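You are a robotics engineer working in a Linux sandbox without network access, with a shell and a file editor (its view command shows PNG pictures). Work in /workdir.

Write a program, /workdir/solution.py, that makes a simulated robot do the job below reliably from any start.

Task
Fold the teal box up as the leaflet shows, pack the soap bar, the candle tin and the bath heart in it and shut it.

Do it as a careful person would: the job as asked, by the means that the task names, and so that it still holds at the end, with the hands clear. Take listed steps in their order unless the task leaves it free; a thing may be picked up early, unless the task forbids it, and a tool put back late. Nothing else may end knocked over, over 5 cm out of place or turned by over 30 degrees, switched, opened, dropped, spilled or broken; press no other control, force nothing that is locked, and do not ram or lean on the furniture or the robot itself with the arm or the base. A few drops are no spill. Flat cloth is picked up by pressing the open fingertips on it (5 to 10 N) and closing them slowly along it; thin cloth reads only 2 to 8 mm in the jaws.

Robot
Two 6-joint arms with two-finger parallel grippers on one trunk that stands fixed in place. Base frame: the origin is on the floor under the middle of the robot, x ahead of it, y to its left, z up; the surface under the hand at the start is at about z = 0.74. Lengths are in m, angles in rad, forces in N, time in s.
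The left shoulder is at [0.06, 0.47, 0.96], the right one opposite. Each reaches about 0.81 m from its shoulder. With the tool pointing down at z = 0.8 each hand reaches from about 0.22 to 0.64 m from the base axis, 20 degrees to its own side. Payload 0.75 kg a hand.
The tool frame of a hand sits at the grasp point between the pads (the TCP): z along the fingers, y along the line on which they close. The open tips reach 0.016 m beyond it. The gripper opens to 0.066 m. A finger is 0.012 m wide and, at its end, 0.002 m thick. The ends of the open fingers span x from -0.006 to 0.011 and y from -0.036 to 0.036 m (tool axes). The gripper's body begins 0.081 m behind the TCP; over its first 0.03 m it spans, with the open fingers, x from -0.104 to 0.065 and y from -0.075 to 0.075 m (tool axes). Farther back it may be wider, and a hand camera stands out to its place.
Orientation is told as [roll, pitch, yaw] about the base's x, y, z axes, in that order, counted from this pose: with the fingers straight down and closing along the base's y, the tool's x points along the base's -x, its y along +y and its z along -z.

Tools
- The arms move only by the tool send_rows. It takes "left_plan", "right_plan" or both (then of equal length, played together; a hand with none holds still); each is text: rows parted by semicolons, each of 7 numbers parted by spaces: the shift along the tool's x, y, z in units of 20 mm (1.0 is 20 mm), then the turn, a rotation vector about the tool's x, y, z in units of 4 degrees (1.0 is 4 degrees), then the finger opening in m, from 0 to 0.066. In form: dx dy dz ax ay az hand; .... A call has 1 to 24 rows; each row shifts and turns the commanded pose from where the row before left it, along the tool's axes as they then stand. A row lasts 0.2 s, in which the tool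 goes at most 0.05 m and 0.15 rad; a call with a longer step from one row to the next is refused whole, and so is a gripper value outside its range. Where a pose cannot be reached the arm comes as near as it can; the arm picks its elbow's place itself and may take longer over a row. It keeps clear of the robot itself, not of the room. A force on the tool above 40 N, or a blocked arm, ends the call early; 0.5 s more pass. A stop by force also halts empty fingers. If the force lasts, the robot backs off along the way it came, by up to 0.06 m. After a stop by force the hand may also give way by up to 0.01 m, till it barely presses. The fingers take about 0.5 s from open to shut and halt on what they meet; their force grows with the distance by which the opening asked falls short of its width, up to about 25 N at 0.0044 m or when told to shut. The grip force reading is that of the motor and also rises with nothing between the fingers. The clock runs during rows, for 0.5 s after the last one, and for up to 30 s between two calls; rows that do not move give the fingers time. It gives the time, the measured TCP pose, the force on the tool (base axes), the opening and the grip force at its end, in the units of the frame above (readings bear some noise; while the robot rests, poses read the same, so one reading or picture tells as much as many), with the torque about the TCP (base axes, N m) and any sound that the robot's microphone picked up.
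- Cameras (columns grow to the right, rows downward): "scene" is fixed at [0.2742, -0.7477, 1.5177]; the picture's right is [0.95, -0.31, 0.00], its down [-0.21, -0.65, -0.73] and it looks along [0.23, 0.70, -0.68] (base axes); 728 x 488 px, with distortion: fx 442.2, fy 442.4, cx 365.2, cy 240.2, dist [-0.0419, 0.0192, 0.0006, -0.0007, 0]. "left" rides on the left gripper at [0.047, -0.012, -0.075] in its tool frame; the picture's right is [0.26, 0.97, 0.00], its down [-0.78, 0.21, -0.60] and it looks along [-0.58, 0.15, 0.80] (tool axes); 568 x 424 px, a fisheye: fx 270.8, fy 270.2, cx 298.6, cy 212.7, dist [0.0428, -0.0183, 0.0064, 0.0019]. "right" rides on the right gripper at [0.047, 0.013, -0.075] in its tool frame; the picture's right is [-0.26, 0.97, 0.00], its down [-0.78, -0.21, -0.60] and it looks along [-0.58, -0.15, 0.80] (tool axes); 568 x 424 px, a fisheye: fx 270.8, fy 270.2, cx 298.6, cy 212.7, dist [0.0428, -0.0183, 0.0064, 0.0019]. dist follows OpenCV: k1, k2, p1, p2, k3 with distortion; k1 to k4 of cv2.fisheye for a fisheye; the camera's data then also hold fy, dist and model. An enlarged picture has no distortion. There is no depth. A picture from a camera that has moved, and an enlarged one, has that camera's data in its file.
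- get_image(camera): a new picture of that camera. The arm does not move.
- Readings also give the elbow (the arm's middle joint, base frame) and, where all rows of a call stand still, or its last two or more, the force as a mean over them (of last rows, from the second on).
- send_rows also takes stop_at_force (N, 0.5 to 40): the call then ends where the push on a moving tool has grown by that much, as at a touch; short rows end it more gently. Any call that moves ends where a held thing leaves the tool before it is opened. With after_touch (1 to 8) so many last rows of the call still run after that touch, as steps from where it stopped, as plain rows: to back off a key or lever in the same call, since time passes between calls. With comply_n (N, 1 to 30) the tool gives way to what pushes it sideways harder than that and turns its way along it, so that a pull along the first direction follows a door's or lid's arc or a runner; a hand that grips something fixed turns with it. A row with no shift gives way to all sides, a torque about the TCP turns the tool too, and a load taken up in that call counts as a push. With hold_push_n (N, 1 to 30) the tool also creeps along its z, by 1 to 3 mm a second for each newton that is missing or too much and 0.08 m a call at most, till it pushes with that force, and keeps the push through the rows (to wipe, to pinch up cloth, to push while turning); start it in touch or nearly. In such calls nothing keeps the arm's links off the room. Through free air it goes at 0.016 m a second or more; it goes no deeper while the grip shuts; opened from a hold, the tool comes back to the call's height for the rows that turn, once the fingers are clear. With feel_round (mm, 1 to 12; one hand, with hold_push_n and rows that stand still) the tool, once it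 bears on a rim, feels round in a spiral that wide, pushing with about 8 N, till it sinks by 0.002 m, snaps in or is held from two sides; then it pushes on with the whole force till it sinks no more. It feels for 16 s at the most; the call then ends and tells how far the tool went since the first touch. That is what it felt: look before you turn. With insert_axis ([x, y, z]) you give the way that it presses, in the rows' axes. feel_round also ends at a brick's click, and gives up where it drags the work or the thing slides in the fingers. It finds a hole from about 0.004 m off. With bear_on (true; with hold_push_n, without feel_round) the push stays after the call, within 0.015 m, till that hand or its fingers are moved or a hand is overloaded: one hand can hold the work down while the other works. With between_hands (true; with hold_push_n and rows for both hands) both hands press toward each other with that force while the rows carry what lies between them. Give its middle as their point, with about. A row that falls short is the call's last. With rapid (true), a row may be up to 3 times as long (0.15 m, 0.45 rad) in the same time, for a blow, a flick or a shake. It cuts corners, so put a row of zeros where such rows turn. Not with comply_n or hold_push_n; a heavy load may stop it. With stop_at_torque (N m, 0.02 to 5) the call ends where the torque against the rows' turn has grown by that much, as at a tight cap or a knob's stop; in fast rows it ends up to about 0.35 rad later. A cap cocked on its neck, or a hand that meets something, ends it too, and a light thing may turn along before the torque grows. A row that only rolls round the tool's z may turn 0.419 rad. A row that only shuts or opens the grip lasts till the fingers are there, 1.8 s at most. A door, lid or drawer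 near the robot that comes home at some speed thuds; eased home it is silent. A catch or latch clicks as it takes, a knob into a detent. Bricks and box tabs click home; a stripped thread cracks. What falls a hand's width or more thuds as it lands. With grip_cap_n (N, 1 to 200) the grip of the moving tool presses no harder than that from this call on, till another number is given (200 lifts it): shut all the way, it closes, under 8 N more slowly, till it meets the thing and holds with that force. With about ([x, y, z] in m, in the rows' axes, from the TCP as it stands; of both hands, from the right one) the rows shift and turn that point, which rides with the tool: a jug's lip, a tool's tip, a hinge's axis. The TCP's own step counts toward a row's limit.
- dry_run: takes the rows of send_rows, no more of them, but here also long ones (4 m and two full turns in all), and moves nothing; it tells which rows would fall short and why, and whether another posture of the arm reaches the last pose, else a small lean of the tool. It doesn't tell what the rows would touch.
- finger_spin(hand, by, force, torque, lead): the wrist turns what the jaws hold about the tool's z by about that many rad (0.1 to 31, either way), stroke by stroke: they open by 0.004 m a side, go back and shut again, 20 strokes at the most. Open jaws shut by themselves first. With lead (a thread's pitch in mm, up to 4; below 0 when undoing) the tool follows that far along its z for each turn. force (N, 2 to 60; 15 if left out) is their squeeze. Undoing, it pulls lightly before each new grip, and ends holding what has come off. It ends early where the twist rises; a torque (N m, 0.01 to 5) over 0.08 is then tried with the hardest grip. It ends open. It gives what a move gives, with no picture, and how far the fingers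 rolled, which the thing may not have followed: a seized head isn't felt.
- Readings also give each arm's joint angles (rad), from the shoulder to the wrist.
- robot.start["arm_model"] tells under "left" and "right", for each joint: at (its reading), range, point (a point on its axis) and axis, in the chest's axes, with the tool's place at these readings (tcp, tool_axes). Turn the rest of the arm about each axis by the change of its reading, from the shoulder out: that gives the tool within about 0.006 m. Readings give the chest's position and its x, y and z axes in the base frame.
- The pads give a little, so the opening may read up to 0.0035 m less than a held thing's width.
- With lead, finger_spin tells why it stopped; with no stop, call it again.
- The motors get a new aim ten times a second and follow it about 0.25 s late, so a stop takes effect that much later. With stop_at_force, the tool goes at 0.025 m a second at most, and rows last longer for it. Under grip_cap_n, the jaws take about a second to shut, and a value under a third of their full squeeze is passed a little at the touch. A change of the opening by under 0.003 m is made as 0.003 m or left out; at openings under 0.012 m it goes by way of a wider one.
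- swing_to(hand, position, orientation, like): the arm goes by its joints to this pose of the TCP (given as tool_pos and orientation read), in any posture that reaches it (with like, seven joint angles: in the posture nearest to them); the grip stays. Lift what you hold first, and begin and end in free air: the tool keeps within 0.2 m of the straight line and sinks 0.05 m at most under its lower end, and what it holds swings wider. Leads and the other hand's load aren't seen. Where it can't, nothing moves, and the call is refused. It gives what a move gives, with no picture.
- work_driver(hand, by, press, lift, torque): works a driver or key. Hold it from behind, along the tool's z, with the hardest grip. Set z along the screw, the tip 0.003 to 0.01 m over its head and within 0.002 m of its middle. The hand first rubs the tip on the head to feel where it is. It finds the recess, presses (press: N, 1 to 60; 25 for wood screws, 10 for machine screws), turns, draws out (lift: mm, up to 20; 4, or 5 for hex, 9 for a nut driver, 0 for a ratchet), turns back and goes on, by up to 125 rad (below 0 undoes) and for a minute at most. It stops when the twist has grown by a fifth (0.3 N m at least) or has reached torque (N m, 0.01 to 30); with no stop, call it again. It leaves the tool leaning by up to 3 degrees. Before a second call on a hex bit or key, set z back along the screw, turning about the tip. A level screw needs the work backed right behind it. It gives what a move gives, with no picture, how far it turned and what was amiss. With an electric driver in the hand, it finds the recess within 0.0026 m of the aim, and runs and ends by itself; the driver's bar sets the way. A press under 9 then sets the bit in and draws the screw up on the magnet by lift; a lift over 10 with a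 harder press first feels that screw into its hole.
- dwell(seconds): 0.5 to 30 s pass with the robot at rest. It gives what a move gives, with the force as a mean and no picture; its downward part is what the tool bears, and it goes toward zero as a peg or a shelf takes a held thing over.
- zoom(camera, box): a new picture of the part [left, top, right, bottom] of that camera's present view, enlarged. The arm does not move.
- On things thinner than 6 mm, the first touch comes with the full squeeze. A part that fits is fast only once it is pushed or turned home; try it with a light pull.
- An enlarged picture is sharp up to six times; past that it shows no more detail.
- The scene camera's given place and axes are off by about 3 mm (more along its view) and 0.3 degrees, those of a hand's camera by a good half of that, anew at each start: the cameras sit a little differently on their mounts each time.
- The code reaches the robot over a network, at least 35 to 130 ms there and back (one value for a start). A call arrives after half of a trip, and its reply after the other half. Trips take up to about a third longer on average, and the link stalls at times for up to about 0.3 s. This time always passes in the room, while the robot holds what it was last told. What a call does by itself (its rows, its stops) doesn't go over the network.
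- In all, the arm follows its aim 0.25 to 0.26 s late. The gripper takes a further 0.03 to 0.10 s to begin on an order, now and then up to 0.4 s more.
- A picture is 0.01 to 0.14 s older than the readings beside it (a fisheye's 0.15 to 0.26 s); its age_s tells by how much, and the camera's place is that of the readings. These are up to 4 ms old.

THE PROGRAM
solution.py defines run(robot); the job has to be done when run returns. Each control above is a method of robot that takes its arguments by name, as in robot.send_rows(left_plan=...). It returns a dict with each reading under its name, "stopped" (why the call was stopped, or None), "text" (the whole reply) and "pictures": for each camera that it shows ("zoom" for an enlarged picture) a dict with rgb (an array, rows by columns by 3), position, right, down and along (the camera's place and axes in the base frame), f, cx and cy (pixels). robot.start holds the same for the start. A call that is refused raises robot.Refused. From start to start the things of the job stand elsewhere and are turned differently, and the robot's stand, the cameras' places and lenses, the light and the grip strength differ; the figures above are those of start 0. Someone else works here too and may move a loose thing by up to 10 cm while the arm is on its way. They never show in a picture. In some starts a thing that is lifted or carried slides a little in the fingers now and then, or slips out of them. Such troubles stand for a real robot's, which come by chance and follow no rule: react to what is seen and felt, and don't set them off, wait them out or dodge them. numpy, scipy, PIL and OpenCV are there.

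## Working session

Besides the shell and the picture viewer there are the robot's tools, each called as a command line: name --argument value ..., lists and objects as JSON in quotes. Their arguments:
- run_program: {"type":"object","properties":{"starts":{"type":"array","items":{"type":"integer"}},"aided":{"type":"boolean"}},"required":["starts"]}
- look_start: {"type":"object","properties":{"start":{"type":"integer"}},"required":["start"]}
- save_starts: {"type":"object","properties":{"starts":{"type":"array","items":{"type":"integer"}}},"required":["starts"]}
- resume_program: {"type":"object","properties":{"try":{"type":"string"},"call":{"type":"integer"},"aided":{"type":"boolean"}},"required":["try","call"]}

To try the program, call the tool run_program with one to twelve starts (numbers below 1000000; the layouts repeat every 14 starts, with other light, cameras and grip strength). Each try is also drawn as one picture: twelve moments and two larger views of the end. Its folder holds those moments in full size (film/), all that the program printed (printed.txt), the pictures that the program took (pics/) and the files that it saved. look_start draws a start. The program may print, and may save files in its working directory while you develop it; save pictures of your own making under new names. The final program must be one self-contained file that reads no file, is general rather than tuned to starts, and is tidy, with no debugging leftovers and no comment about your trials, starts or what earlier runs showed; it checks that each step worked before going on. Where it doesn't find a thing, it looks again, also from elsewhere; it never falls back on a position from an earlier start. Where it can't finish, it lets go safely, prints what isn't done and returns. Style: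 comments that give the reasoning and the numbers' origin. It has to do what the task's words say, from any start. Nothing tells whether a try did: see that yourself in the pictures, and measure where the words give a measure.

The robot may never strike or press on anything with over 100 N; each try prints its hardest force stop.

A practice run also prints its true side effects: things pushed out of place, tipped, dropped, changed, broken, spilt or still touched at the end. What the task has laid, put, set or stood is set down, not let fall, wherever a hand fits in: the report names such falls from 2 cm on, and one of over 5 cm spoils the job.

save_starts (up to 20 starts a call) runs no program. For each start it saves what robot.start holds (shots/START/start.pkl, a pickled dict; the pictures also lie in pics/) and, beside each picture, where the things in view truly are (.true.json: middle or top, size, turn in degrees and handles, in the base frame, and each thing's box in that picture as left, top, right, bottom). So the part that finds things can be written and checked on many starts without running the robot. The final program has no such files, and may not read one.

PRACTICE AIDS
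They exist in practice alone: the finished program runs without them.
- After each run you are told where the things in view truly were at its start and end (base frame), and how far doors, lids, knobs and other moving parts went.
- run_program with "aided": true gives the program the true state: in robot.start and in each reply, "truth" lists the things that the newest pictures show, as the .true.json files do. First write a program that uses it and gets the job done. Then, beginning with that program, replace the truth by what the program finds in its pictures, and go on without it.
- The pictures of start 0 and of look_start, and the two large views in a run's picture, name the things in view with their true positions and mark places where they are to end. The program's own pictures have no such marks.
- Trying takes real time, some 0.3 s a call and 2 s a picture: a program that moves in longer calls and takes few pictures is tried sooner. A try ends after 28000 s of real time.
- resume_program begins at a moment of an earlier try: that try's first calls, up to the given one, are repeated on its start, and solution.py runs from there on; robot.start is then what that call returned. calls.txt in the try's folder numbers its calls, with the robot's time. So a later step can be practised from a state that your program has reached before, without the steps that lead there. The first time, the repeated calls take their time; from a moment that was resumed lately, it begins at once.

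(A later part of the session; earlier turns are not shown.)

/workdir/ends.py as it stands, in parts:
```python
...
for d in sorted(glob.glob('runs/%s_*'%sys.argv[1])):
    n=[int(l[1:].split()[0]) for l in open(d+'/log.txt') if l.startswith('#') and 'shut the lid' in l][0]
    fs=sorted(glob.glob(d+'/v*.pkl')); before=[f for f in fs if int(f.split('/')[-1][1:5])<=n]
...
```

View /workdir/pics/s.png

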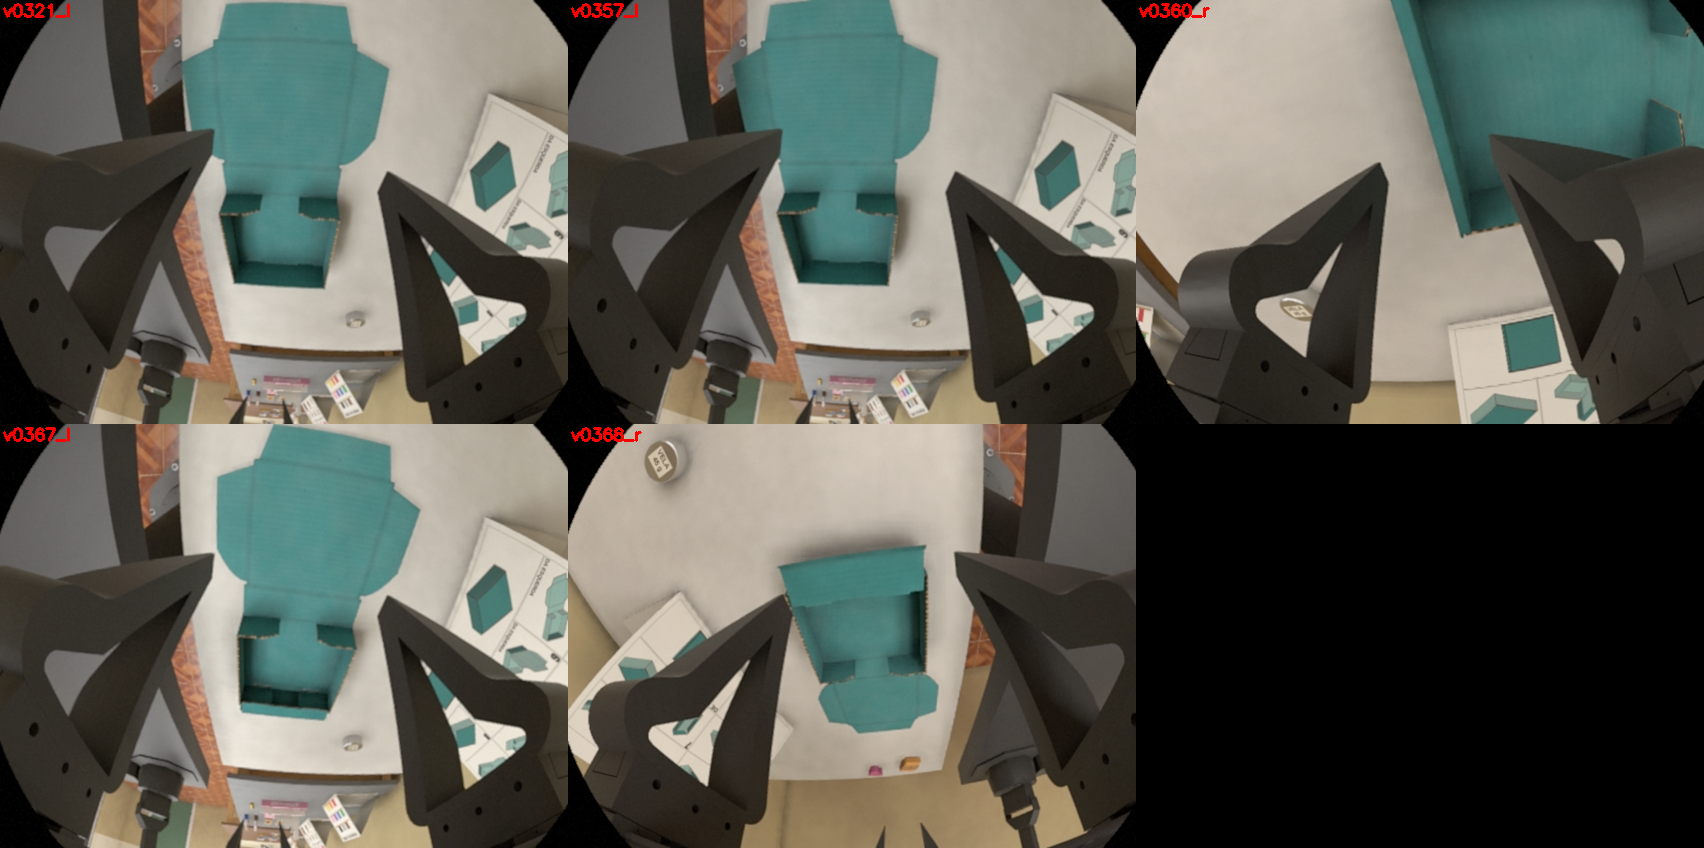

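```bash
cd /workdir && cat ends.py; sed -i "s/    n=\[int(l\[1:\].split()\[0\]) for l in open(d+'\/log.txt') if l.startswith('#') and 'shut the lid' in l\]\[0\]/    n=([int(l[1:].split()[0]) for l in open(d+'\/log.txt') if l.startswith('#') and 'shut the lid' in l]+[9999])[0]/" ends.py; python3 ends.py 069
```

```text
"""ends.py run : per start the last hand view before shutting and the last view"""
from view2 import *
import re
rows=[]
for d in sorted(glob.glob('runs/%s_*'%sys.argv[1])):
    n=[int(l[1:].split()[0]) for l in open(d+'/log.txt') if l.startswith('#') and 'shut the lid' in l][0]
    fs=sorted(glob.glob(d+'/v*.pkl')); before=[f for f in fs if int(f.split('/')[-1][1:5])<=n]
    ims=[]
    for f,z in ((before[-3],0.75),(fs[-1],0.79)):
        v=load(f); im=overlay(v,None,True)
        if z>0.76:
            p=v.project(v.box.at('floor',0,0,40)); im=cv2.getRectSubPix(im,(190,142),(float(p[0]),float(p[1])))
        im=cv2.resize(im,(300,224),interpolation=cv2.INTER_AREA); cv2.putText(im,d[-3:],(3,16),0,0.55,(0,0,255),2); ims.append(im)
    rows.append(np.vstack(ims))
while len(rows)%4: rows.append(rows[0]*0)
cv2.imwrite('pics/s.png',np.vstack([np.hstack(rows[i:i+4]) for i in range(0,len(rows),4)]))
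```

View /workdir/pics/s.png

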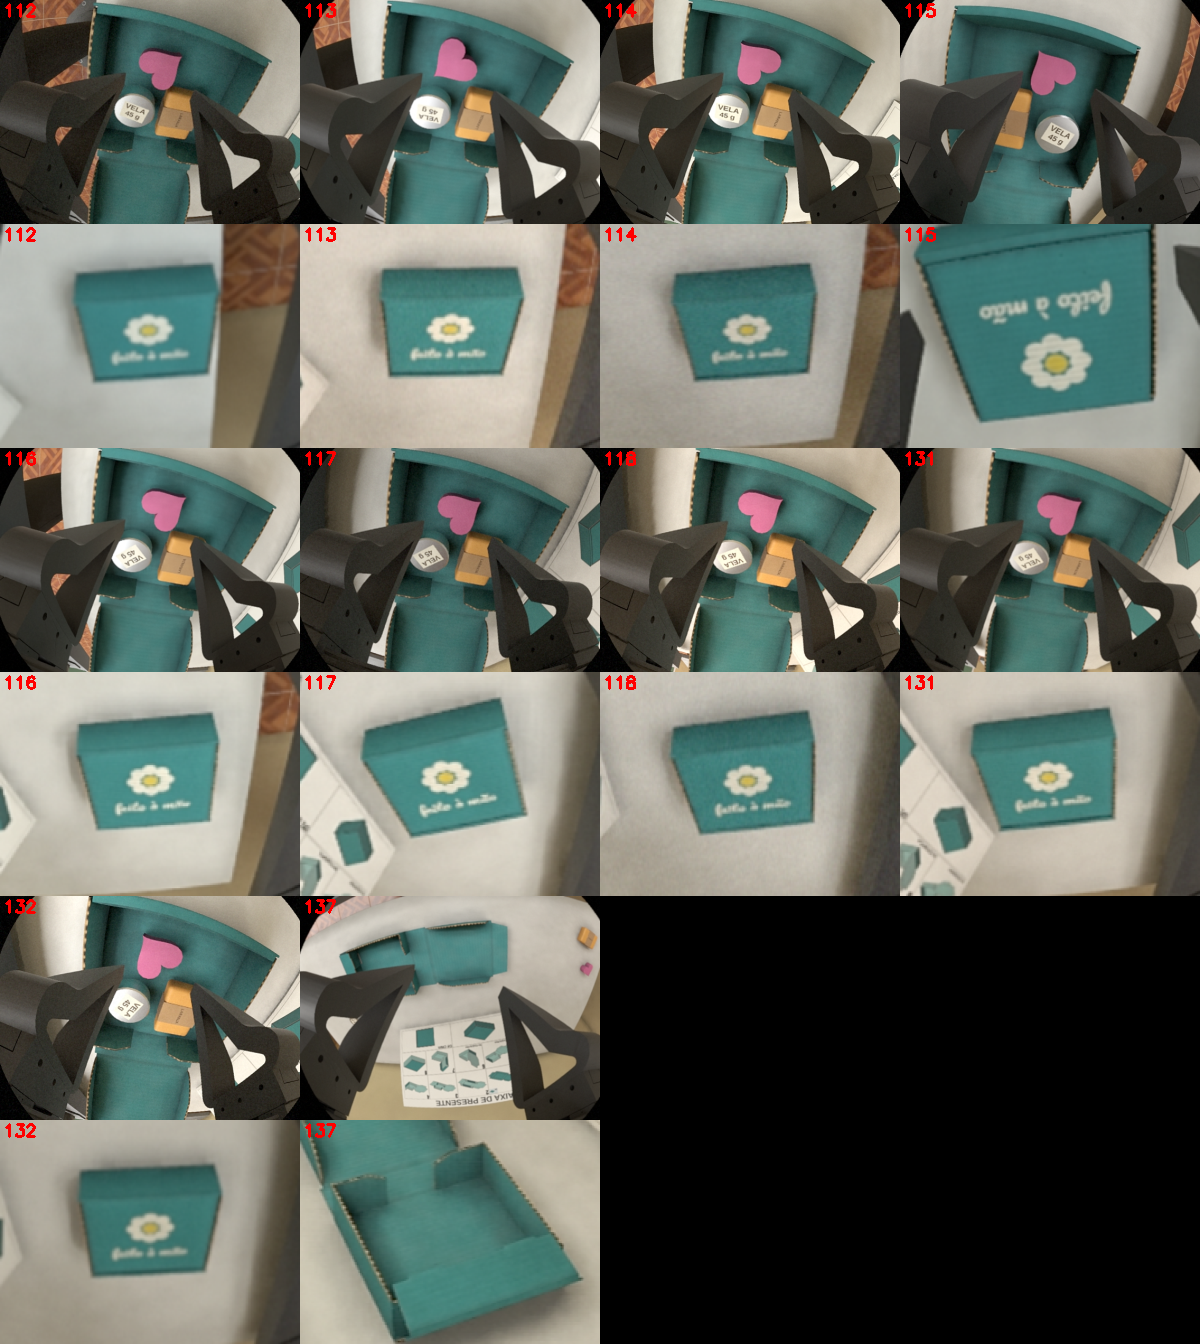

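run_program --starts '[143,151,157,165,171,179,119,120,121,122]'

```text
start 143: the program ran to its end; ended at 1080 s after 484 calls; force stops 0; side effects: none; picture: runs/077_start143/film.png
truly, at the start (base frame, m): teal box middle [0.386, -0.167, 0.741], turned 14.0 degrees; soap bar middle [0.598, 0.287, 0.752], turned -10.0 degrees; teal box inside top [0.385, -0.165, 0.743], turned 14.0 degrees; candle tin middle [0.446, -0.468, 0.753], turned 71.0 degrees; bath heart middle [0.282, 0.26, 0.751], turned 35.0 degrees; teal box right lid wing middle [0.427, 0.084, 0.741], turned to 0.0 degrees (shut 90.0, open 0.0); teal box lid middle [0.329, 0.055, 0.741], turned to 0.0 degrees (shut 90.0, open 0.0); teal box lid flap middle [0.302, 0.159, 0.741], turned to 0.0 degrees (shut 90.0, open 0.0); teal box front wall middle [0.415, -0.281, 0.741], turned to -0.0 degrees (shut 90.0, open 0.0); teal box wall top middle [0.422, -0.309, 0.741], turned to -0.0 degrees (shut 90.0, open 0.0); teal box right side middle [0.494, -0.139, 0.741], turned to 0.0 degrees (shut 90.0, open 0.0); teal box right front ear middle [0.523, -0.253, 0.741], turned to -0.0 degrees (shut 90.0, open 0.0); teal box inner wall middle [0.429, -0.336, 0.741], turned to 0.0 degrees (shut 90.0, open 0.0); teal box right back ear middle [0.465, -0.026, 0.741], turned to 0.0 degrees (shut 90.0, open 0.0); teal box back wall middle [0.357, -0.053, 0.741], turned to -0.0 degrees (shut 90.0, open 0.0); teal box left side middle [0.277, -0.195, 0.741], turned to 0.0 degrees (shut 90.0, open 0.0)
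truly, at the end (base frame, m): teal box wall top middle [0.38, -0.133, 0.792], turned to 94.2 degrees (shut 90.0, open 0.0); teal box lid flap middle [0.379, -0.125, 0.771], turned to 87.3 degrees (shut 90.0, open 0.0); teal box front wall middle [0.38, -0.136, 0.767], turned to 89.5 degrees (shut 90.0, open 0.0); teal box inner wall middle [0.38, -0.129, 0.767], turned to 85.0 degrees (shut 90.0, open 0.0); teal box lid middle [0.377, -0.037, 0.792], turned to 92.4 degrees (shut 90.0, open 0.0); teal box left lid wing middle [0.297, -0.043, 0.772], turned to 93.3 degrees (shut 90.0, open 0.0); teal box left side middle [0.291, -0.046, 0.767], turned to 90.3 degrees (shut 90.0, open 0.0); teal box right side middle [0.464, -0.042, 0.767], turned to 90.1 degrees (shut 90.0, open 0.0); teal box back wall middle [0.376, 0.048, 0.767], turned to 87.6 degrees (shut 90.0, open 0.0); leaflet middle [0.724, -0.01, 0.873], turned -90.0 degrees
truly, parts that move: teal box right lid wing turns from 90 (shut) to 0 (open) degrees: 0 at the start, 0 to 172 on the way, 93.6 at the end; teal box lid turns from 90 (shut) to 0 (open) degrees: 0 at the start, -0.1 to 92.4 on the way, 92.4 at the end; teal box lid flap turns from 90 (shut) to 0 (open) degrees: 0 at the start, 0 to 128.5 on the way, 87.3 at the end; teal box front wall turns from 90 (shut) to 0 (open) degrees: -0 at the start, -0.1 to 90.6 on the way, 89.5 at the end; teal box wall top turns from 90 (shut) to 0 (open) degrees: -0 at the start, -0.3 to 97.4 on the way, 94.2 at the end; teal box right side turns from 90 (shut) to 0 (open) degrees: 0 at the start, 0 to 160 on the way, 90.1 at the end; teal box right front ear turns from 90 (shut) to 0 (open) degrees: -0 at the start, -75.3 to 167.3 on the way, 89.6 at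 the end; teal box inner wall turns from 90 (shut) to 0 (open) degrees: 0 at the start, 0 to 109.4 on the way, 85 at the end
The box is folded, packed and shut.

start 151: the program ran to its end; ended at 1113 s after 498 calls; force stops 0; side effects: none; picture: runs/077_start151/film.png
truly, at the start (base frame, m): teal box middle [0.44, -0.056, 0.741], turned -7.0 degrees; soap bar middle [0.328, 0.366, 0.752], turned -107.0 degrees; teal box inside top [0.441, -0.054, 0.743], turned -7.0 degrees; candle tin middle [0.587, -0.309, 0.753], turned 100.0 degrees; bath heart middle [0.482, 0.382, 0.751], turned 118.0 degrees; teal box left lid wing middle [0.369, 0.188, 0.741], turned to 0.0 degrees (shut 90.0, open 0.0); teal box left back ear middle [0.344, 0.074, 0.741], turned to 0.0 degrees (shut 90.0, open 0.0); teal box left side middle [0.329, -0.042, 0.741], turned to 0.0 degrees (shut 90.0, open 0.0); teal box left front ear middle [0.314, -0.159, 0.741], turned to -0.0 degrees (shut 90.0, open 0.0); teal box lid middle [0.469, 0.171, 0.741], turned to 0.0 degrees (shut 90.0, open 0.0); teal box back wall middle [0.455, 0.06, 0.741], turned to -0.0 degrees (shut 90.0, open 0.0); teal box lid flap middle [0.483, 0.278, 0.741], turned to 0.0 degrees (shut 90.0, open 0.0); teal box front wall middle [0.426, -0.172, 0.741], turned to -0.0 degrees (shut 90.0, open 0.0); teal box wall top middle [0.422, -0.201, 0.741], turned to -0.0 degrees (shut 90.0, open 0.0); teal box inner wall middle [0.418, -0.229, 0.741], turned to 0.0 degrees (shut 90.0, open 0.0); teal box right lid wing middle [0.571, 0.162, 0.741], turned to 0.0 degrees (shut 90.0, open 0.0)
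truly, at the end (base frame, m): teal box middle [0.37, -0.051, 0.741], turned -1.0 degrees; teal box wall top middle [0.368, -0.139, 0.792], turned to 94.0 degrees (shut 90.0, open 0.0); teal box lid flap middle [0.369, -0.131, 0.774], turned to 87.9 degrees (shut 90.0, open 0.0); teal box front wall middle [0.368, -0.142, 0.767], turned to 89.5 degrees (shut 90.0, open 0.0); teal box lid middle [0.37, -0.043, 0.794], turned to 91.7 degrees (shut 90.0, open 0.0); teal box left lid wing middle [0.289, -0.045, 0.774], turned to 92.8 degrees (shut 90.0, open 0.0); teal box left side middle [0.284, -0.049, 0.767], turned to 90.4 degrees (shut 90.0, open 0.0); teal box right side middle [0.456, -0.052, 0.767], turned to 91.3 degrees (shut 90.0, open 0.0); teal box back wall middle [0.372, 0.042, 0.767], turned to 87.5 degrees (shut 90.0, open 0.0)
truly, parts that move: teal box left lid wing turns from 90 (shut) to 0 (open) degrees: 0 at the start, 0 to 172 on the way, 92.8 at the end; teal box left back ear turns from 90 (shut) to 0 (open) degrees: 0 at the start, -70.8 to 172 on the way, 90.2 at the end; teal box left side turns from 90 (shut) to 0 (open) degrees: 0 at the start, 0 to 158.6 on the way, 90.4 at the end; teal box left front ear turns from 90 (shut) to 0 (open) degrees: -0 at the start, -70.9 to 172 on the way, 89.6 at the end; teal box lid turns from 90 (shut) to 0 (open) degrees: 0 at the start, -1.4 to 91.7 on the way, 91.7 at the end; teal box back wall turns from 90 (shut) to 0 (open) degrees: -0 at the start, -0.9 to 90.5 on the way, 87.5 at the end; teal box lid flap turns from 90 (shut) to 0 (open) degrees: 0 at the start, 0 to 120.9 on the way, 87.9 at the end; teal box front wall turns from 90 (shut) to 0 (open) degrees: -0 at the start, -0.1 to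 90.7 on the way, 89.5 at the end
Backing off: the jaws missed the soap bar.
The box is folded, packed and shut.

start 157: the program ran to its end; ended at 1177 s after 528 calls; force stops 0; side effects: none; picture: runs/077_start157/film.png
truly, at the start (base frame, m): teal box middle [0.386, -0.167, 0.741], turned 14.0 degrees; soap bar middle [0.598, 0.287, 0.752], turned -10.0 degrees; teal box inside top [0.385, -0.166, 0.743], turned 14.0 degrees; candle tin middle [0.446, -0.468, 0.753], turned 71.0 degrees; bath heart middle [0.282, 0.26, 0.751], turned 35.0 degrees; teal box lid flap middle [0.302, 0.159, 0.741], turned to 0.0 degrees (shut 90.0, open 0.0); teal box lid middle [0.329, 0.055, 0.741], turned to 0.0 degrees (shut 90.0, open 0.0); teal box right lid wing middle [0.427, 0.083, 0.741], turned to 0.0 degrees (shut 90.0, open 0.0); teal box left side middle [0.277, -0.195, 0.741], turned to 0.0 degrees (shut 90.0, open 0.0); teal box front wall middle [0.415, -0.281, 0.741], turned to -0.0 degrees (shut 90.0, open 0.0); teal box left lid wing middle [0.229, 0.033, 0.741], turned to 0.0 degrees (shut 90.0, open 0.0); teal box right side middle [0.494, -0.139, 0.741], turned to 0.0 degrees (shut 90.0, open 0.0); teal box back wall middle [0.357, -0.054, 0.741], turned to -0.0 degrees (shut 90.0, open 0.0); teal box wall top middle [0.422, -0.309, 0.741], turned to -0.0 degrees (shut 90.0, open 0.0); teal box left front ear middle [0.306, -0.309, 0.741], turned to -0.0 degrees (shut 90.0, open 0.0); teal box left back ear middle [0.248, -0.082, 0.741], turned to 0.0 degrees (shut 90.0, open 0.0)
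truly, at the end (base frame, m): teal box wall top middle [0.374, -0.151, 0.792], turned to 94.6 degrees (shut 90.0, open 0.0); teal box front wall middle [0.374, -0.154, 0.767], turned to 89.5 degrees (shut 90.0, open 0.0); teal box inner wall middle [0.374, -0.147, 0.767], turned to 84.6 degrees (shut 90.0, open 0.0); teal box lid flap middle [0.375, -0.143, 0.767], turned to 85.8 degrees (shut 90.0, open 0.0); teal box lid middle [0.38, -0.056, 0.79], turned to 93.9 degrees (shut 90.0, open 0.0); teal box left lid wing middle [0.299, -0.053, 0.77], turned to 92.5 degrees (shut 90.0, open 0.0); teal box left side middle [0.294, -0.057, 0.767], turned to 90.0 degrees (shut 90.0, open 0.0); teal box right side middle [0.466, -0.068, 0.767], turned to 89.9 degrees (shut 90.0, open 0.0); teal box back wall middle [0.386, 0.03, 0.767], turned to 87.6 degrees (shut 90.0, open 0.0); leaflet middle [0.731, -0.025, 0.873], turned -91.0 degrees
truly, parts that move: teal box lid flap turns from 90 (shut) to 0 (open) degrees: 0 at the start, 0 to 131.6 on the way, 85.8 at the end; teal box lid turns from 90 (shut) to 0 (open) degrees: 0 at the start, -1.4 to 93.9 on the way, 93.9 at the end; teal box right lid wing turns from 90 (shut) to 0 (open) degrees: 0 at the start, 0 to 172 on the way, 92.6 at the end; teal box left side turns from 90 (shut) to 0 (open) degrees: 0 at the start, 0 to 159.1 on the way, 90 at the end; teal box front wall turns from 90 (shut) to 0 (open) degrees: -0 at the start, -0.1 to 90.9 on the way, 89.5 at the end; teal box left lid wing turns from 90 (shut) to 0 (open) degrees: 0 at the start, 0 to 172 on the way, 92.5 at the end; teal box right side turns from 90 (shut) to 0 (open) degrees: 0 at the start, 0 to 159.6 on the way, 89.9 at the end; teal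 box back wall turns from 90 (shut) to 0 (open) degrees: -0 at the start, -1.8 to 90.8 on the way, 87.6 at the end
Backing off: the jaws missed the soap bar.
The box is folded, packed and shut.

start 165: the program ran to its end; ended at 1193 s after 523 calls; force stops 0; side effects: none; picture: runs/077_start165/film.png
truly, at the start (base frame, m): teal box middle [0.44, -0.056, 0.741], turned -7.0 degrees; soap bar middle [0.328, 0.366, 0.752], turned -107.0 degrees; teal box inside top [0.441, -0.054, 0.743], turned -7.0 degrees; candle tin middle [0.587, -0.309, 0.753], turned 100.0 degrees; bath heart middle [0.482, 0.382, 0.751], turned 118.0 degrees; teal box left lid wing middle [0.369, 0.188, 0.741], turned to 0.0 degrees (shut 90.0, open 0.0); teal box left front ear middle [0.314, -0.159, 0.741], turned to -0.0 degrees (shut 90.0, open 0.0); teal box left side middle [0.329, -0.042, 0.741], turned to 0.0 degrees (shut 90.0, open 0.0); teal box lid middle [0.469, 0.171, 0.741], turned to 0.0 degrees (shut 90.0, open 0.0); teal box front wall middle [0.426, -0.172, 0.741], turned to -0.0 degrees (shut 90.0, open 0.0); teal box wall top middle [0.422, -0.201, 0.741], turned to -0.0 degrees (shut 90.0, open 0.0); teal box lid flap middle [0.483, 0.278, 0.741], turned to 0.0 degrees (shut 90.0, open 0.0); teal box left back ear middle [0.344, 0.074, 0.741], turned to 0.0 degrees (shut 90.0, open 0.0); teal box inner wall middle [0.418, -0.229, 0.741], turned to 0.0 degrees (shut 90.0, open 0.0); teal box back wall middle [0.455, 0.06, 0.741], turned to -0.0 degrees (shut 90.0, open 0.0); teal box right lid wing middle [0.571, 0.162, 0.741], turned to 0.0 degrees (shut 90.0, open 0.0)
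truly, at the end (base frame, m): teal box wall top middle [0.381, -0.134, 0.792], turned to 93.7 degrees (shut 90.0, open 0.0); teal box front wall middle [0.381, -0.137, 0.767], turned to 89.5 degrees (shut 90.0, open 0.0); teal box lid flap middle [0.38, -0.125, 0.77], turned to 86.7 degrees (shut 90.0, open 0.0); teal box inner wall middle [0.38, -0.13, 0.767], turned to 85.5 degrees (shut 90.0, open 0.0); teal box lid middle [0.373, -0.038, 0.792], turned to 93.0 degrees (shut 90.0, open 0.0); teal box left lid wing middle [0.292, -0.048, 0.772], turned to 91.7 degrees (shut 90.0, open 0.0); teal box left side middle [0.287, -0.052, 0.767], turned to 90.0 degrees (shut 90.0, open 0.0); teal box right side middle [0.46, -0.038, 0.767], turned to 89.8 degrees (shut 90.0, open 0.0); teal box back wall middle [0.366, 0.047, 0.767], turned to 87.6 degrees (shut 90.0, open 0.0)
truly, parts that move: teal box left lid wing turns from 90 (shut) to 0 (open) degrees: 0 at the start, 0 to 171.5 on the way, 91.7 at the end; teal box left front ear turns from 90 (shut) to 0 (open) degrees: -0 at the start, -63.6 to 172 on the way, 89.6 at the end; teal box left side turns from 90 (shut) to 0 (open) degrees: 0 at the start, 0 to 156.3 on the way, 90 at the end; teal box lid turns from 90 (shut) to 0 (open) degrees: 0 at the start, -0.4 to 93 on the way, 93 at the end; teal box front wall turns from 90 (shut) to 0 (open) degrees: -0 at the start, -0.1 to 90.7 on the way, 89.5 at the end; teal box wall top turns from 90 (shut) to 0 (open) degrees: -0 at the start, -0.3 to 97.7 on the way, 93.7 at the end; teal box lid flap turns from 90 (shut) to 0 (open) degrees: 0 at the start, 0 to 121.8 on the way, 86.7 at the end; teal box left back ear turns from 90 (shut) to 0 (open) degrees: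 0 at the start, -63.6 to 172 on the way, 89.5 at the end
The box is folded, packed and shut.

start 171: the program ran to its end; ended at 988 s after 428 calls; force stops 0; side effects: none; picture: runs/077_start171/film.png
truly, at the start (base frame, m): teal box middle [0.386, -0.167, 0.741], turned 14.0 degrees; soap bar middle [0.598, 0.287, 0.752], turned -10.0 degrees; teal box inside top [0.385, -0.166, 0.743], turned 14.0 degrees; candle tin middle [0.446, -0.468, 0.753], turned 71.0 degrees; bath heart middle [0.282, 0.26, 0.751], turned 35.0 degrees; teal box lid flap middle [0.302, 0.159, 0.741], turned to 0.0 degrees (shut 90.0, open 0.0); teal box lid middle [0.329, 0.055, 0.741], turned to 0.0 degrees (shut 90.0, open 0.0); teal box right lid wing middle [0.427, 0.083, 0.741], turned to 0.0 degrees (shut 90.0, open 0.0); teal box left side middle [0.277, -0.195, 0.741], turned to 0.0 degrees (shut 90.0, open 0.0); teal box left lid wing middle [0.229, 0.033, 0.741], turned to 0.0 degrees (shut 90.0, open 0.0); teal box left back ear middle [0.248, -0.082, 0.741], turned to 0.0 degrees (shut 90.0, open 0.0); teal box back wall middle [0.357, -0.054, 0.741], turned to -0.0 degrees (shut 90.0, open 0.0); teal box left front ear middle [0.306, -0.309, 0.741], turned to -0.0 degrees (shut 90.0, open 0.0); teal box front wall middle [0.415, -0.281, 0.741], turned to -0.0 degrees (shut 90.0, open 0.0); teal box right side middle [0.494, -0.139, 0.741], turned to 0.0 degrees (shut 90.0, open 0.0); teal box right back ear middle [0.465, -0.026, 0.741], turned to 0.0 degrees (shut 90.0, open 0.0)
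truly, at the end (base frame, m): teal box wall top middle [0.372, -0.125, 0.792], turned to 94.1 degrees (shut 90.0, open 0.0); teal box lid flap middle [0.372, -0.117, 0.776], turned to 88.4 degrees (shut 90.0, open 0.0); teal box front wall middle [0.372, -0.129, 0.767], turned to 89.5 degrees (shut 90.0, open 0.0); teal box lid middle [0.367, -0.03, 0.795], turned to 91.0 degrees (shut 90.0, open 0.0); teal box left lid wing middle [0.287, -0.037, 0.775], turned to 93.6 degrees (shut 90.0, open 0.0); teal box left side middle [0.281, -0.041, 0.767], turned to 90.3 degrees (shut 90.0, open 0.0); teal box right side middle [0.454, -0.033, 0.767], turned to 90.2 degrees (shut 90.0, open 0.0); teal box back wall middle [0.363, 0.056, 0.767], turned to 87.5 degrees (shut 90.0, open 0.0); leaflet middle [0.724, -0.01, 0.873], turned -90.0 degrees
truly, parts that move: teal box lid flap turns from 90 (shut) to 0 (open) degrees: 0 at the start, 0 to 125.9 on the way, 88.4 at the end; teal box lid turns from 90 (shut) to 0 (open) degrees: 0 at the start, 0 to 91.1 on the way, 91 at the end; teal box right lid wing turns from 90 (shut) to 0 (open) degrees: 0 at the start, 0 to 172 on the way, 93.7 at the end; teal box left side turns from 90 (shut) to 0 (open) degrees: 0 at the start, 0 to 160.1 on the way, 90.3 at the end; teal box left lid wing turns from 90 (shut) to 0 (open) degrees: 0 at the start, 0 to 172 on the way, 93.6 at the end; teal box left back ear turns from 90 (shut) to 0 (open) degrees: 0 at the start, -75.9 to 172 on the way, 90.1 at the end; teal box back wall turns from 90 (shut) to 0 (open) degrees: -0 at the start, -1.2 to 90.5 on the way, 87.5 at the end; teal box left front ear turns from 90 (shut) to 0 (open) degrees: -0 at the start, -75.9 to 172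 on the way, 89.6 at the end
The box is folded, packed and shut.

start 179: the program ran to its end; ended at 1068 s after 476 calls; force stops 0; side effects: none; picture: runs/077_start179/film.png
truly, at the start (base frame, m): teal box middle [0.44, -0.056, 0.741], turned -7.0 degrees; soap bar middle [0.328, 0.366, 0.752], turned -107.0 degrees; teal box inside top [0.441, -0.054, 0.743], turned -7.0 degrees; candle tin middle [0.587, -0.309, 0.753], turned 100.0 degrees; bath heart middle [0.482, 0.382, 0.751], turned 118.0 degrees; teal box left lid wing middle [0.369, 0.188, 0.741], turned to 0.0 degrees (shut 90.0, open 0.0); teal box lid middle [0.469, 0.171, 0.741], turned to 0.0 degrees (shut 90.0, open 0.0); teal box left front ear middle [0.314, -0.159, 0.741], turned to -0.0 degrees (shut 90.0, open 0.0); teal box left back ear middle [0.344, 0.074, 0.741], turned to 0.0 degrees (shut 90.0, open 0.0); teal box lid flap middle [0.483, 0.278, 0.741], turned to 0.0 degrees (shut 90.0, open 0.0); teal box left side middle [0.329, -0.042, 0.741], turned to 0.0 degrees (shut 90.0, open 0.0); teal box front wall middle [0.426, -0.172, 0.741], turned to -0.0 degrees (shut 90.0, open 0.0); teal box back wall middle [0.455, 0.06, 0.741], turned to -0.0 degrees (shut 90.0, open 0.0); teal box wall top middle [0.422, -0.201, 0.741], turned to -0.0 degrees (shut 90.0, open 0.0); teal box inner wall middle [0.418, -0.229, 0.741], turned to 0.0 degrees (shut 90.0, open 0.0); teal box right lid wing middle [0.571, 0.162, 0.741], turned to 0.0 degrees (shut 90.0, open 0.0)
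truly, at the end (base frame, m): teal box wall top middle [0.395, -0.125, 0.792], turned to 94.3 degrees (shut 90.0, open 0.0); teal box front wall middle [0.395, -0.128, 0.767], turned to 89.5 degrees (shut 90.0, open 0.0); teal box lid flap middle [0.394, -0.117, 0.77], turned to 86.8 degrees (shut 90.0, open 0.0); teal box inner wall middle [0.394, -0.121, 0.767], turned to 84.9 degrees (shut 90.0, open 0.0); teal box lid middle [0.384, -0.03, 0.792], turned to 92.9 degrees (shut 90.0, open 0.0); teal box left lid wing middle [0.304, -0.042, 0.772], turned to 92.3 degrees (shut 90.0, open 0.0); teal box left side middle [0.299, -0.046, 0.767], turned to 89.9 degrees (shut 90.0, open 0.0); teal box right side middle [0.471, -0.027, 0.767], turned to 89.9 degrees (shut 90.0, open 0.0); teal box back wall middle [0.374, 0.055, 0.767], turned to 87.6 degrees (shut 90.0, open 0.0)
truly, parts that move: teal box left lid wing turns from 90 (shut) to 0 (open) degrees: 0 at the start, 0 to 171.6 on the way, 92.3 at the end; teal box lid turns from 90 (shut) to 0 (open) degrees: 0 at the start, -1.4 to 92.9 on the way, 92.9 at the end; teal box left front ear turns from 90 (shut) to 0 (open) degrees: -0 at the start, -68.8 to 172 on the way, 89.6 at the end; teal box left back ear turns from 90 (shut) to 0 (open) degrees: 0 at the start, -68.7 to 172 on the way, 90.3 at the end; teal box lid flap turns from 90 (shut) to 0 (open) degrees: 0 at the start, 0 to 123.9 on the way, 86.8 at the end; teal box left side turns from 90 (shut) to 0 (open) degrees: 0 at the start, 0 to 157.9 on the way, 89.9 at the end; teal box front wall turns from 90 (shut) to 0 (open) degrees: -0 at the start, -0.1 to 90.9 on the way, 89.5 at the end; teal box back wall turns from 90 (shut) to 0 (open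) degrees: -0 at the start, -0.2 to 90.5 on the way, 87.6 at the end
The box is folded, packed and shut.

start 119: the program ran to its end; ended at 1208 s after 553 calls; force stops 1, the hardest at 55 N; side effects: bath heart was let fall 4 cm into its place; picture: runs/077_start119/film.png
truly, at the start (base frame, m): teal box middle [0.377, 0.031, 0.741], turned 171.0 degrees; soap bar middle [0.629, 0.256, 0.752], turned -62.0 degrees; teal box inside top [0.377, 0.03, 0.743], turned 171.0 degrees; candle tin middle [0.544, -0.276, 0.753], turned -43.0 degrees; bath heart middle [0.403, 0.335, 0.751], turned -8.0 degrees; teal box back wall middle [0.36, -0.085, 0.741], turned to -0.0 degrees (shut 90.0, open 0.0); teal box inner wall middle [0.404, 0.204, 0.741], turned to 0.0 degrees (shut 90.0, open 0.0); teal box right back ear middle [0.249, -0.067, 0.741], turned to 0.0 degrees (shut 90.0, open 0.0); teal box lid middle [0.343, -0.195, 0.741], turned to 0.0 degrees (shut 90.0, open 0.0); teal box wall top middle [0.4, 0.176, 0.741], turned to -0.0 degrees (shut 90.0, open 0.0); teal box left back ear middle [0.47, -0.101, 0.741], turned to 0.0 degrees (shut 90.0, open 0.0); teal box right lid wing middle [0.241, -0.183, 0.741], turned to 0.0 degrees (shut 90.0, open 0.0); teal box front wall middle [0.395, 0.147, 0.741], turned to -0.0 degrees (shut 90.0, open 0.0); teal box right side middle [0.267, 0.048, 0.741], turned to 0.0 degrees (shut 90.0, open 0.0); teal box left lid wing middle [0.443, -0.214, 0.741], turned to 0.0 degrees (shut 90.0, open 0.0); teal box left front ear middle [0.506, 0.13, 0.741], turned to -0.0 degrees (shut 90.0, open 0.0)
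truly, at the end (base frame, m): teal box middle [0.402, 0.063, 0.741], turned 165.0 degrees; soap bar middle [0.452, 0.02, 0.755], turned -105.0 degrees; teal box inside top [0.402, 0.061, 0.743], turned 165.0 degrees; candle tin middle [0.399, 0.018, 0.756], turned 41.0 degrees; bath heart middle [0.353, 0.145, 0.754], turned -147.0 degrees; teal box wall top middle [0.425, 0.148, 0.793], turned to 89.0 degrees (shut 90.0, open 0.0); teal box lid flap middle [0.336, -0.189, 0.904], turned to 62.0 degrees (shut 90.0, open 0.0); teal box front wall middle [0.425, 0.152, 0.767], turned to 89.4 degrees (shut 90.0, open 0.0); teal box inner wall middle [0.424, 0.145, 0.767], turned to 90.2 degrees (shut 90.0, open 0.0); teal box right side middle [0.318, 0.085, 0.767], turned to 90.0 degrees (shut 90.0, open 0.0); teal box left side middle [0.485, 0.041, 0.767], turned to 91.2 degrees (shut 90.0, open 0.0); teal box right back ear middle [0.324, -0.007, 0.767], turned to 91.8 degrees (shut 90.0, open 0.0); teal box left lid wing middle [0.432, -0.14, 0.845], turned to 93.2 degrees (shut 90.0, open 0.0); teal box lid middle [0.352, -0.13, 0.827], turned to 5.6 degrees (shut 90.0, open 0.0); teal box left back ear middle [0.435, -0.037, 0.766], turned to 90.1 degrees (shut 90.0, open 0.0); teal box back wall middle [0.373, -0.046, 0.756], turned to 35.1 degrees (shut 90.0, open 0.0)
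truly, parts that move: teal box back wall turns from 90 (shut) to 0 (open) degrees: -0 at the start, -0.1 to 90.5 on the way, 35.1 at the end; teal box inner wall turns from 90 (shut) to 0 (open) degrees: 0 at the start, 0 to 109.8 on the way, 90.2 at the end; teal box right back ear turns from 90 (shut) to 0 (open) degrees: 0 at the start, -66.5 to 172 on the way, 91.8 at the end; teal box lid turns from 90 (shut) to 0 (open) degrees: 0 at the start, 0 to 21.6 on the way, 5.6 at the end; teal box wall top turns from 90 (shut) to 0 (open) degrees: -0 at the start, -0.5 to 97.5 on the way, 89 at the end; teal box left back ear turns from 90 (shut) to 0 (open) degrees: 0 at the start, -74.6 to 172 on the way, 90.1 at the end; teal box right lid wing turns from 90 (shut) to 0 (open) degrees: 0 at the start, 0 to 172 on the way, 92.8 at the end; teal box front wall turns from 90 (shut) to 0 (open) degrees: -0 at the start, -0.1 to 90.8 on the way, 89.4 at the end
Backing off: stopped in row 1 (left hand): the held thing left the tool; the commanded pose is now the measured one.
Backing off: the box is not where it was.
Backing off: the bath heart is not where it was.
Backing off: the bath heart is not where it was.
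Backing off: stopped in row 2 (left hand): the force on the tool passed its limit at 55 N (the readings are from after the stop); the commanded pose is now the measured one.
Backing off: the bath heart is not where it was.
Giving up: could not pack the bath heart.
Not done: pack the bath heart, shut the lid

start 120: the program ran to its end; ended at 1151 s after 515 calls; force stops 0; side effects: none; picture: runs/077_start120/film.png
truly, at the start (base frame, m): teal box middle [0.389, 0.11, 0.741], turned 174.0 degrees; soap bar middle [0.572, 0.12, 0.752], turned -113.0 degrees; teal box inside top [0.389, 0.108, 0.743], turned 174.0 degrees; candle tin middle [0.564, -0.203, 0.753], turned 83.0 degrees; bath heart middle [0.403, 0.371, 0.751], turned -23.0 degrees; teal box right back ear middle [0.265, 0.006, 0.741], turned to 0.0 degrees (shut 90.0, open 0.0); teal box right lid wing middle [0.263, -0.111, 0.741], turned to 0.0 degrees (shut 90.0, open 0.0); teal box back wall middle [0.377, -0.007, 0.741], turned to -0.0 degrees (shut 90.0, open 0.0); teal box lid middle [0.365, -0.118, 0.741], turned to 0.0 degrees (shut 90.0, open 0.0); teal box inner wall middle [0.408, 0.284, 0.741], turned to 0.0 degrees (shut 90.0, open 0.0); teal box wall top middle [0.405, 0.255, 0.741], turned to -0.0 degrees (shut 90.0, open 0.0); teal box front wall middle [0.402, 0.227, 0.741], turned to -0.0 degrees (shut 90.0, open 0.0); teal box right side middle [0.278, 0.122, 0.741], turned to 0.0 degrees (shut 90.0, open 0.0); teal box left front ear middle [0.513, 0.215, 0.741], turned to -0.0 degrees (shut 90.0, open 0.0); teal box right front ear middle [0.29, 0.239, 0.741], turned to -0.0 degrees (shut 90.0, open 0.0); teal box left back ear middle [0.488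, -0.018, 0.741], turned to 0.0 degrees (shut 90.0, open 0.0)
truly, at the end (base frame, m): teal box wall top middle [0.376, 0.143, 0.792], turned to 94.8 degrees (shut 90.0, open 0.0); teal box front wall middle [0.377, 0.147, 0.767], turned to 89.5 degrees (shut 90.0, open 0.0); teal box lid flap middle [0.376, 0.135, 0.769], turned to 86.6 degrees (shut 90.0, open 0.0); teal box inner wall middle [0.376, 0.14, 0.767], turned to 84.4 degrees (shut 90.0, open 0.0); teal box lid middle [0.368, 0.048, 0.791], turned to 93.1 degrees (shut 90.0, open 0.0); teal box right lid wing middle [0.287, 0.058, 0.771], turned to 91.9 degrees (shut 90.0, open 0.0); teal box right side middle [0.283, 0.063, 0.767], turned to 90.3 degrees (shut 90.0, open 0.0); teal box left side middle [0.454, 0.048, 0.767], turned to 91.4 degrees (shut 90.0, open 0.0); teal box back wall middle [0.36, -0.037, 0.767], turned to 87.6 degrees (shut 90.0, open 0.0); leaflet middle [0.76, 0.143, 0.873], turned -88.0 degrees
truly, parts that move: teal box right back ear turns from 90 (shut) to 0 (open) degrees: 0 at the start, -71.9 to 172 on the way, 89.5 at the end; teal box right lid wing turns from 90 (shut) to 0 (open) degrees: 0 at the start, 0 to 170.8 on the way, 91.9 at the end; teal box back wall turns from 90 (shut) to 0 (open) degrees: -0 at the start, -0.2 to 90.5 on the way, 87.6 at the end; teal box lid turns from 90 (shut) to 0 (open) degrees: 0 at the start, -1.5 to 93.1 on the way, 93.1 at the end; teal box inner wall turns from 90 (shut) to 0 (open) degrees: 0 at the start, 0 to 109.2 on the way, 84.4 at the end; teal box wall top turns from 90 (shut) to 0 (open) degrees: -0 at the start, -0 to 98.3 on the way, 94.8 at the end; teal box front wall turns from 90 (shut) to 0 (open) degrees: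 -0 at the start, -0.1 to 90.7 on the way, 89.5 at the end; teal box right side turns from 90 (shut) to 0 (open) degrees: 0 at the start, 0 to 158.9 on the way, 90.3 at the end
Backing off: stopped in row 5 (left hand): the held thing left the tool; the commanded pose is now the measured one.
Backing off: the jaws missed the candle tin.
The box is folded, packed and shut.

start 121: the program ran to its end; ended at 1014 s after 441 calls; force stops 0; side effects: none; picture: runs/077_start121/film.png
truly, at the start (base frame, m): teal box middle [0.431, -0.029, 0.741], turned 168.0 degrees; soap bar middle [0.351, 0.316, 0.752], turned 31.0 degrees; teal box inside top [0.431, -0.031, 0.743], turned 168.0 degrees; candle tin middle [0.647, -0.351, 0.753], turned -170.0 degrees; bath heart middle [0.288, 0.165, 0.751], turned 108.0 degrees; teal box right back ear middle [0.298, -0.12, 0.741], turned to 0.0 degrees (shut 90.0, open 0.0); teal box back wall middle [0.407, -0.144, 0.741], turned to -0.0 degrees (shut 90.0, open 0.0); teal box right lid wing middle [0.284, -0.236, 0.741], turned to 0.0 degrees (shut 90.0, open 0.0); teal box right front ear middle [0.346, 0.109, 0.741], turned to -0.0 degrees (shut 90.0, open 0.0); teal box lid middle [0.384, -0.254, 0.741], turned to 0.0 degrees (shut 90.0, open 0.0); teal box right side middle [0.322, -0.006, 0.741], turned to 0.0 degrees (shut 90.0, open 0.0); teal box left back ear middle [0.517, -0.167, 0.741], turned to 0.0 degrees (shut 90.0, open 0.0); teal box front wall middle [0.456, 0.085, 0.741], turned to -0.0 degrees (shut 90.0, open 0.0); teal box left lid wing middle [0.483, -0.278, 0.741], turned to 0.0 degrees (shut 90.0, open 0.0); teal box wall top middle [0.462, 0.114, 0.741], turned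 to -0.0 degrees (shut 90.0, open 0.0); teal box lid flap middle [0.362, -0.359, 0.741], turned to 0.0 degrees (shut 90.0, open 0.0)
truly, at the end (base frame, m): teal box wall top middle [0.385, 0.13, 0.792], turned to 94.0 degrees (shut 90.0, open 0.0); teal box lid flap middle [0.385, 0.122, 0.773], turned to 87.7 degrees (shut 90.0, open 0.0); teal box front wall middle [0.385, 0.133, 0.767], turned to 89.5 degrees (shut 90.0, open 0.0); teal box inner wall middle [0.385, 0.126, 0.767], turned to 85.1 degrees (shut 90.0, open 0.0); teal box lid middle [0.38, 0.034, 0.793], turned to 91.9 degrees (shut 90.0, open 0.0); teal box right lid wing middle [0.3, 0.042, 0.773], turned to 92.6 degrees (shut 90.0, open 0.0); teal box right side middle [0.295, 0.045, 0.767], turned to 90.4 degrees (shut 90.0, open 0.0); teal box left side middle [0.467, 0.037, 0.767], turned to 91.3 degrees (shut 90.0, open 0.0); teal box back wall middle [0.376, -0.051, 0.767], turned to 87.5 degrees (shut 90.0, open 0.0)
truly, parts that move: teal box right back ear turns from 90 (shut) to 0 (open) degrees: 0 at the start, -62.7 to 172 on the way, 90.4 at the end; teal box back wall turns from 90 (shut) to 0 (open) degrees: -0 at the start, -0.2 to 90.5 on the way, 87.5 at the end; teal box right lid wing turns from 90 (shut) to 0 (open) degrees: 0 at the start, 0 to 172 on the way, 92.6 at the end; teal box right front ear turns from 90 (shut) to 0 (open) degrees: -0 at the start, -62.8 to 172 on the way, 89.6 at the end; teal box lid turns from 90 (shut) to 0 (open) degrees: 0 at the start, -1.3 to 91.9 on the way, 91.9 at the end; teal box right side turns from 90 (shut) to 0 (open) degrees: 0 at the start, 0 to 156.1 on the way, 90.4 at the end; teal box left back ear turns from 90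 (shut) to 0 (open) degrees: 0 at the start, -69.8 to 170.6 on the way, 90 at the end; teal box front wall turns from 90 (shut) to 0 (open) degrees: -0 at the start, -0.1 to 91.1 on the way, 89.5 at the end
The box is folded, packed and shut.

start 122: the program ran to its end; ended at 1055 s after 464 calls; force stops 0; side effects: none; picture: runs/077_start122/film.png
truly, at the start (base frame, m): teal box middle [0.394, 0.065, 0.741], turned 162.0 degrees; soap bar middle [0.419, 0.336, 0.752], turned -4.0 degrees; teal box inside top [0.393, 0.063, 0.743], turned 162.0 degrees; candle tin middle [0.508, -0.422, 0.753], turned 4.0 degrees; bath heart middle [0.655, 0.305, 0.751], turned 59.0 degrees; teal box right front ear middle [0.323, 0.211, 0.741], turned to -0.0 degrees (shut 90.0, open 0.0); teal box front wall middle [0.43, 0.177, 0.741], turned to -0.0 degrees (shut 90.0, open 0.0); teal box wall top middle [0.438, 0.204, 0.741], turned to -0.0 degrees (shut 90.0, open 0.0); teal box inner wall middle [0.447, 0.231, 0.741], turned to -0.0 degrees (shut 90.0, open 0.0); teal box lid middle [0.323, -0.153, 0.741], turned to 0.0 degrees (shut 90.0, open 0.0); teal box back wall middle [0.358, -0.047, 0.741], turned to -0.0 degrees (shut 90.0, open 0.0); teal box right side middle [0.287, 0.099, 0.741], turned to 0.0 degrees (shut 90.0, open 0.0); teal box left lid wing middle [0.419, -0.188, 0.741], turned to 0.0 degrees (shut 90.0, open 0.0); teal box right lid wing middle [0.225, -0.125, 0.741], turned to 0.0 degrees (shut 90.0, open 0.0); teal box left back ear middle [0.464, -0.08, 0.741], turned to 0.0 degrees (shut 90.0, open 0.0); teal box right back ear middle [0.251, -0.012, 0.741], turned to 0.0 degrees (shut 90.0, open 0.0)
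truly, at the end (base frame, m): teal box wall top middle [0.376, 0.131, 0.792], turned to 93.9 degrees (shut 90.0, open 0.0); teal box front wall middle [0.376, 0.134, 0.767], turned to 89.5 degrees (shut 90.0, open 0.0); teal box lid flap middle [0.376, 0.123, 0.77], turned to 86.8 degrees (shut 90.0, open 0.0); teal box inner wall middle [0.376, 0.127, 0.767], turned to 85.3 degrees (shut 90.0, open 0.0); teal box lid middle [0.374, 0.036, 0.792], turned to 93.0 degrees (shut 90.0, open 0.0); teal box right lid wing middle [0.293, 0.041, 0.772], turned to 92.8 degrees (shut 90.0, open 0.0); teal box right side middle [0.288, 0.045, 0.767], turned to 90.3 degrees (shut 90.0, open 0.0); teal box left side middle [0.461, 0.041, 0.767], turned to 89.8 degrees (shut 90.0, open 0.0); teal box back wall middle [0.372, -0.05, 0.767], turned to 87.7 degrees (shut 90.0, open 0.0)
truly, parts that move: teal box right front ear turns from 90 (shut) to 0 (open) degrees: -0 at the start, -69.4 to 172 on the way, 89.6 at the end; teal box front wall turns from 90 (shut) to 0 (open) degrees: -0 at the start, -0.1 to 90.7 on the way, 89.5 at the end; teal box wall top turns from 90 (shut) to 0 (open) degrees: -0 at the start, -0 to 97.2 on the way, 93.9 at the end; teal box inner wall turns from 90 (shut) to 0 (open) degrees: -0 at the start, -0 to 109.3 on the way, 85.3 at the end; teal box lid turns from 90 (shut) to 0 (open) degrees: 0 at the start, -1.5 to 93 on the way, 93 at the end; teal box back wall turns from 90 (shut) to 0 (open) degrees: -0 at the start, -0.3 to 90.5 on the way, 87.7 at the end; teal box right side turns from 90 (shut) to 0 (open) degrees: 0 at the start, 0 to 158.1 on the way, 90.3 at the end; teal box left lid wing turns from 90 (shut) to 0 (open) degrees: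 0 at the start, 0 to 172 on the way, 93.5 at the end
The box is folded, packed and shut.
```

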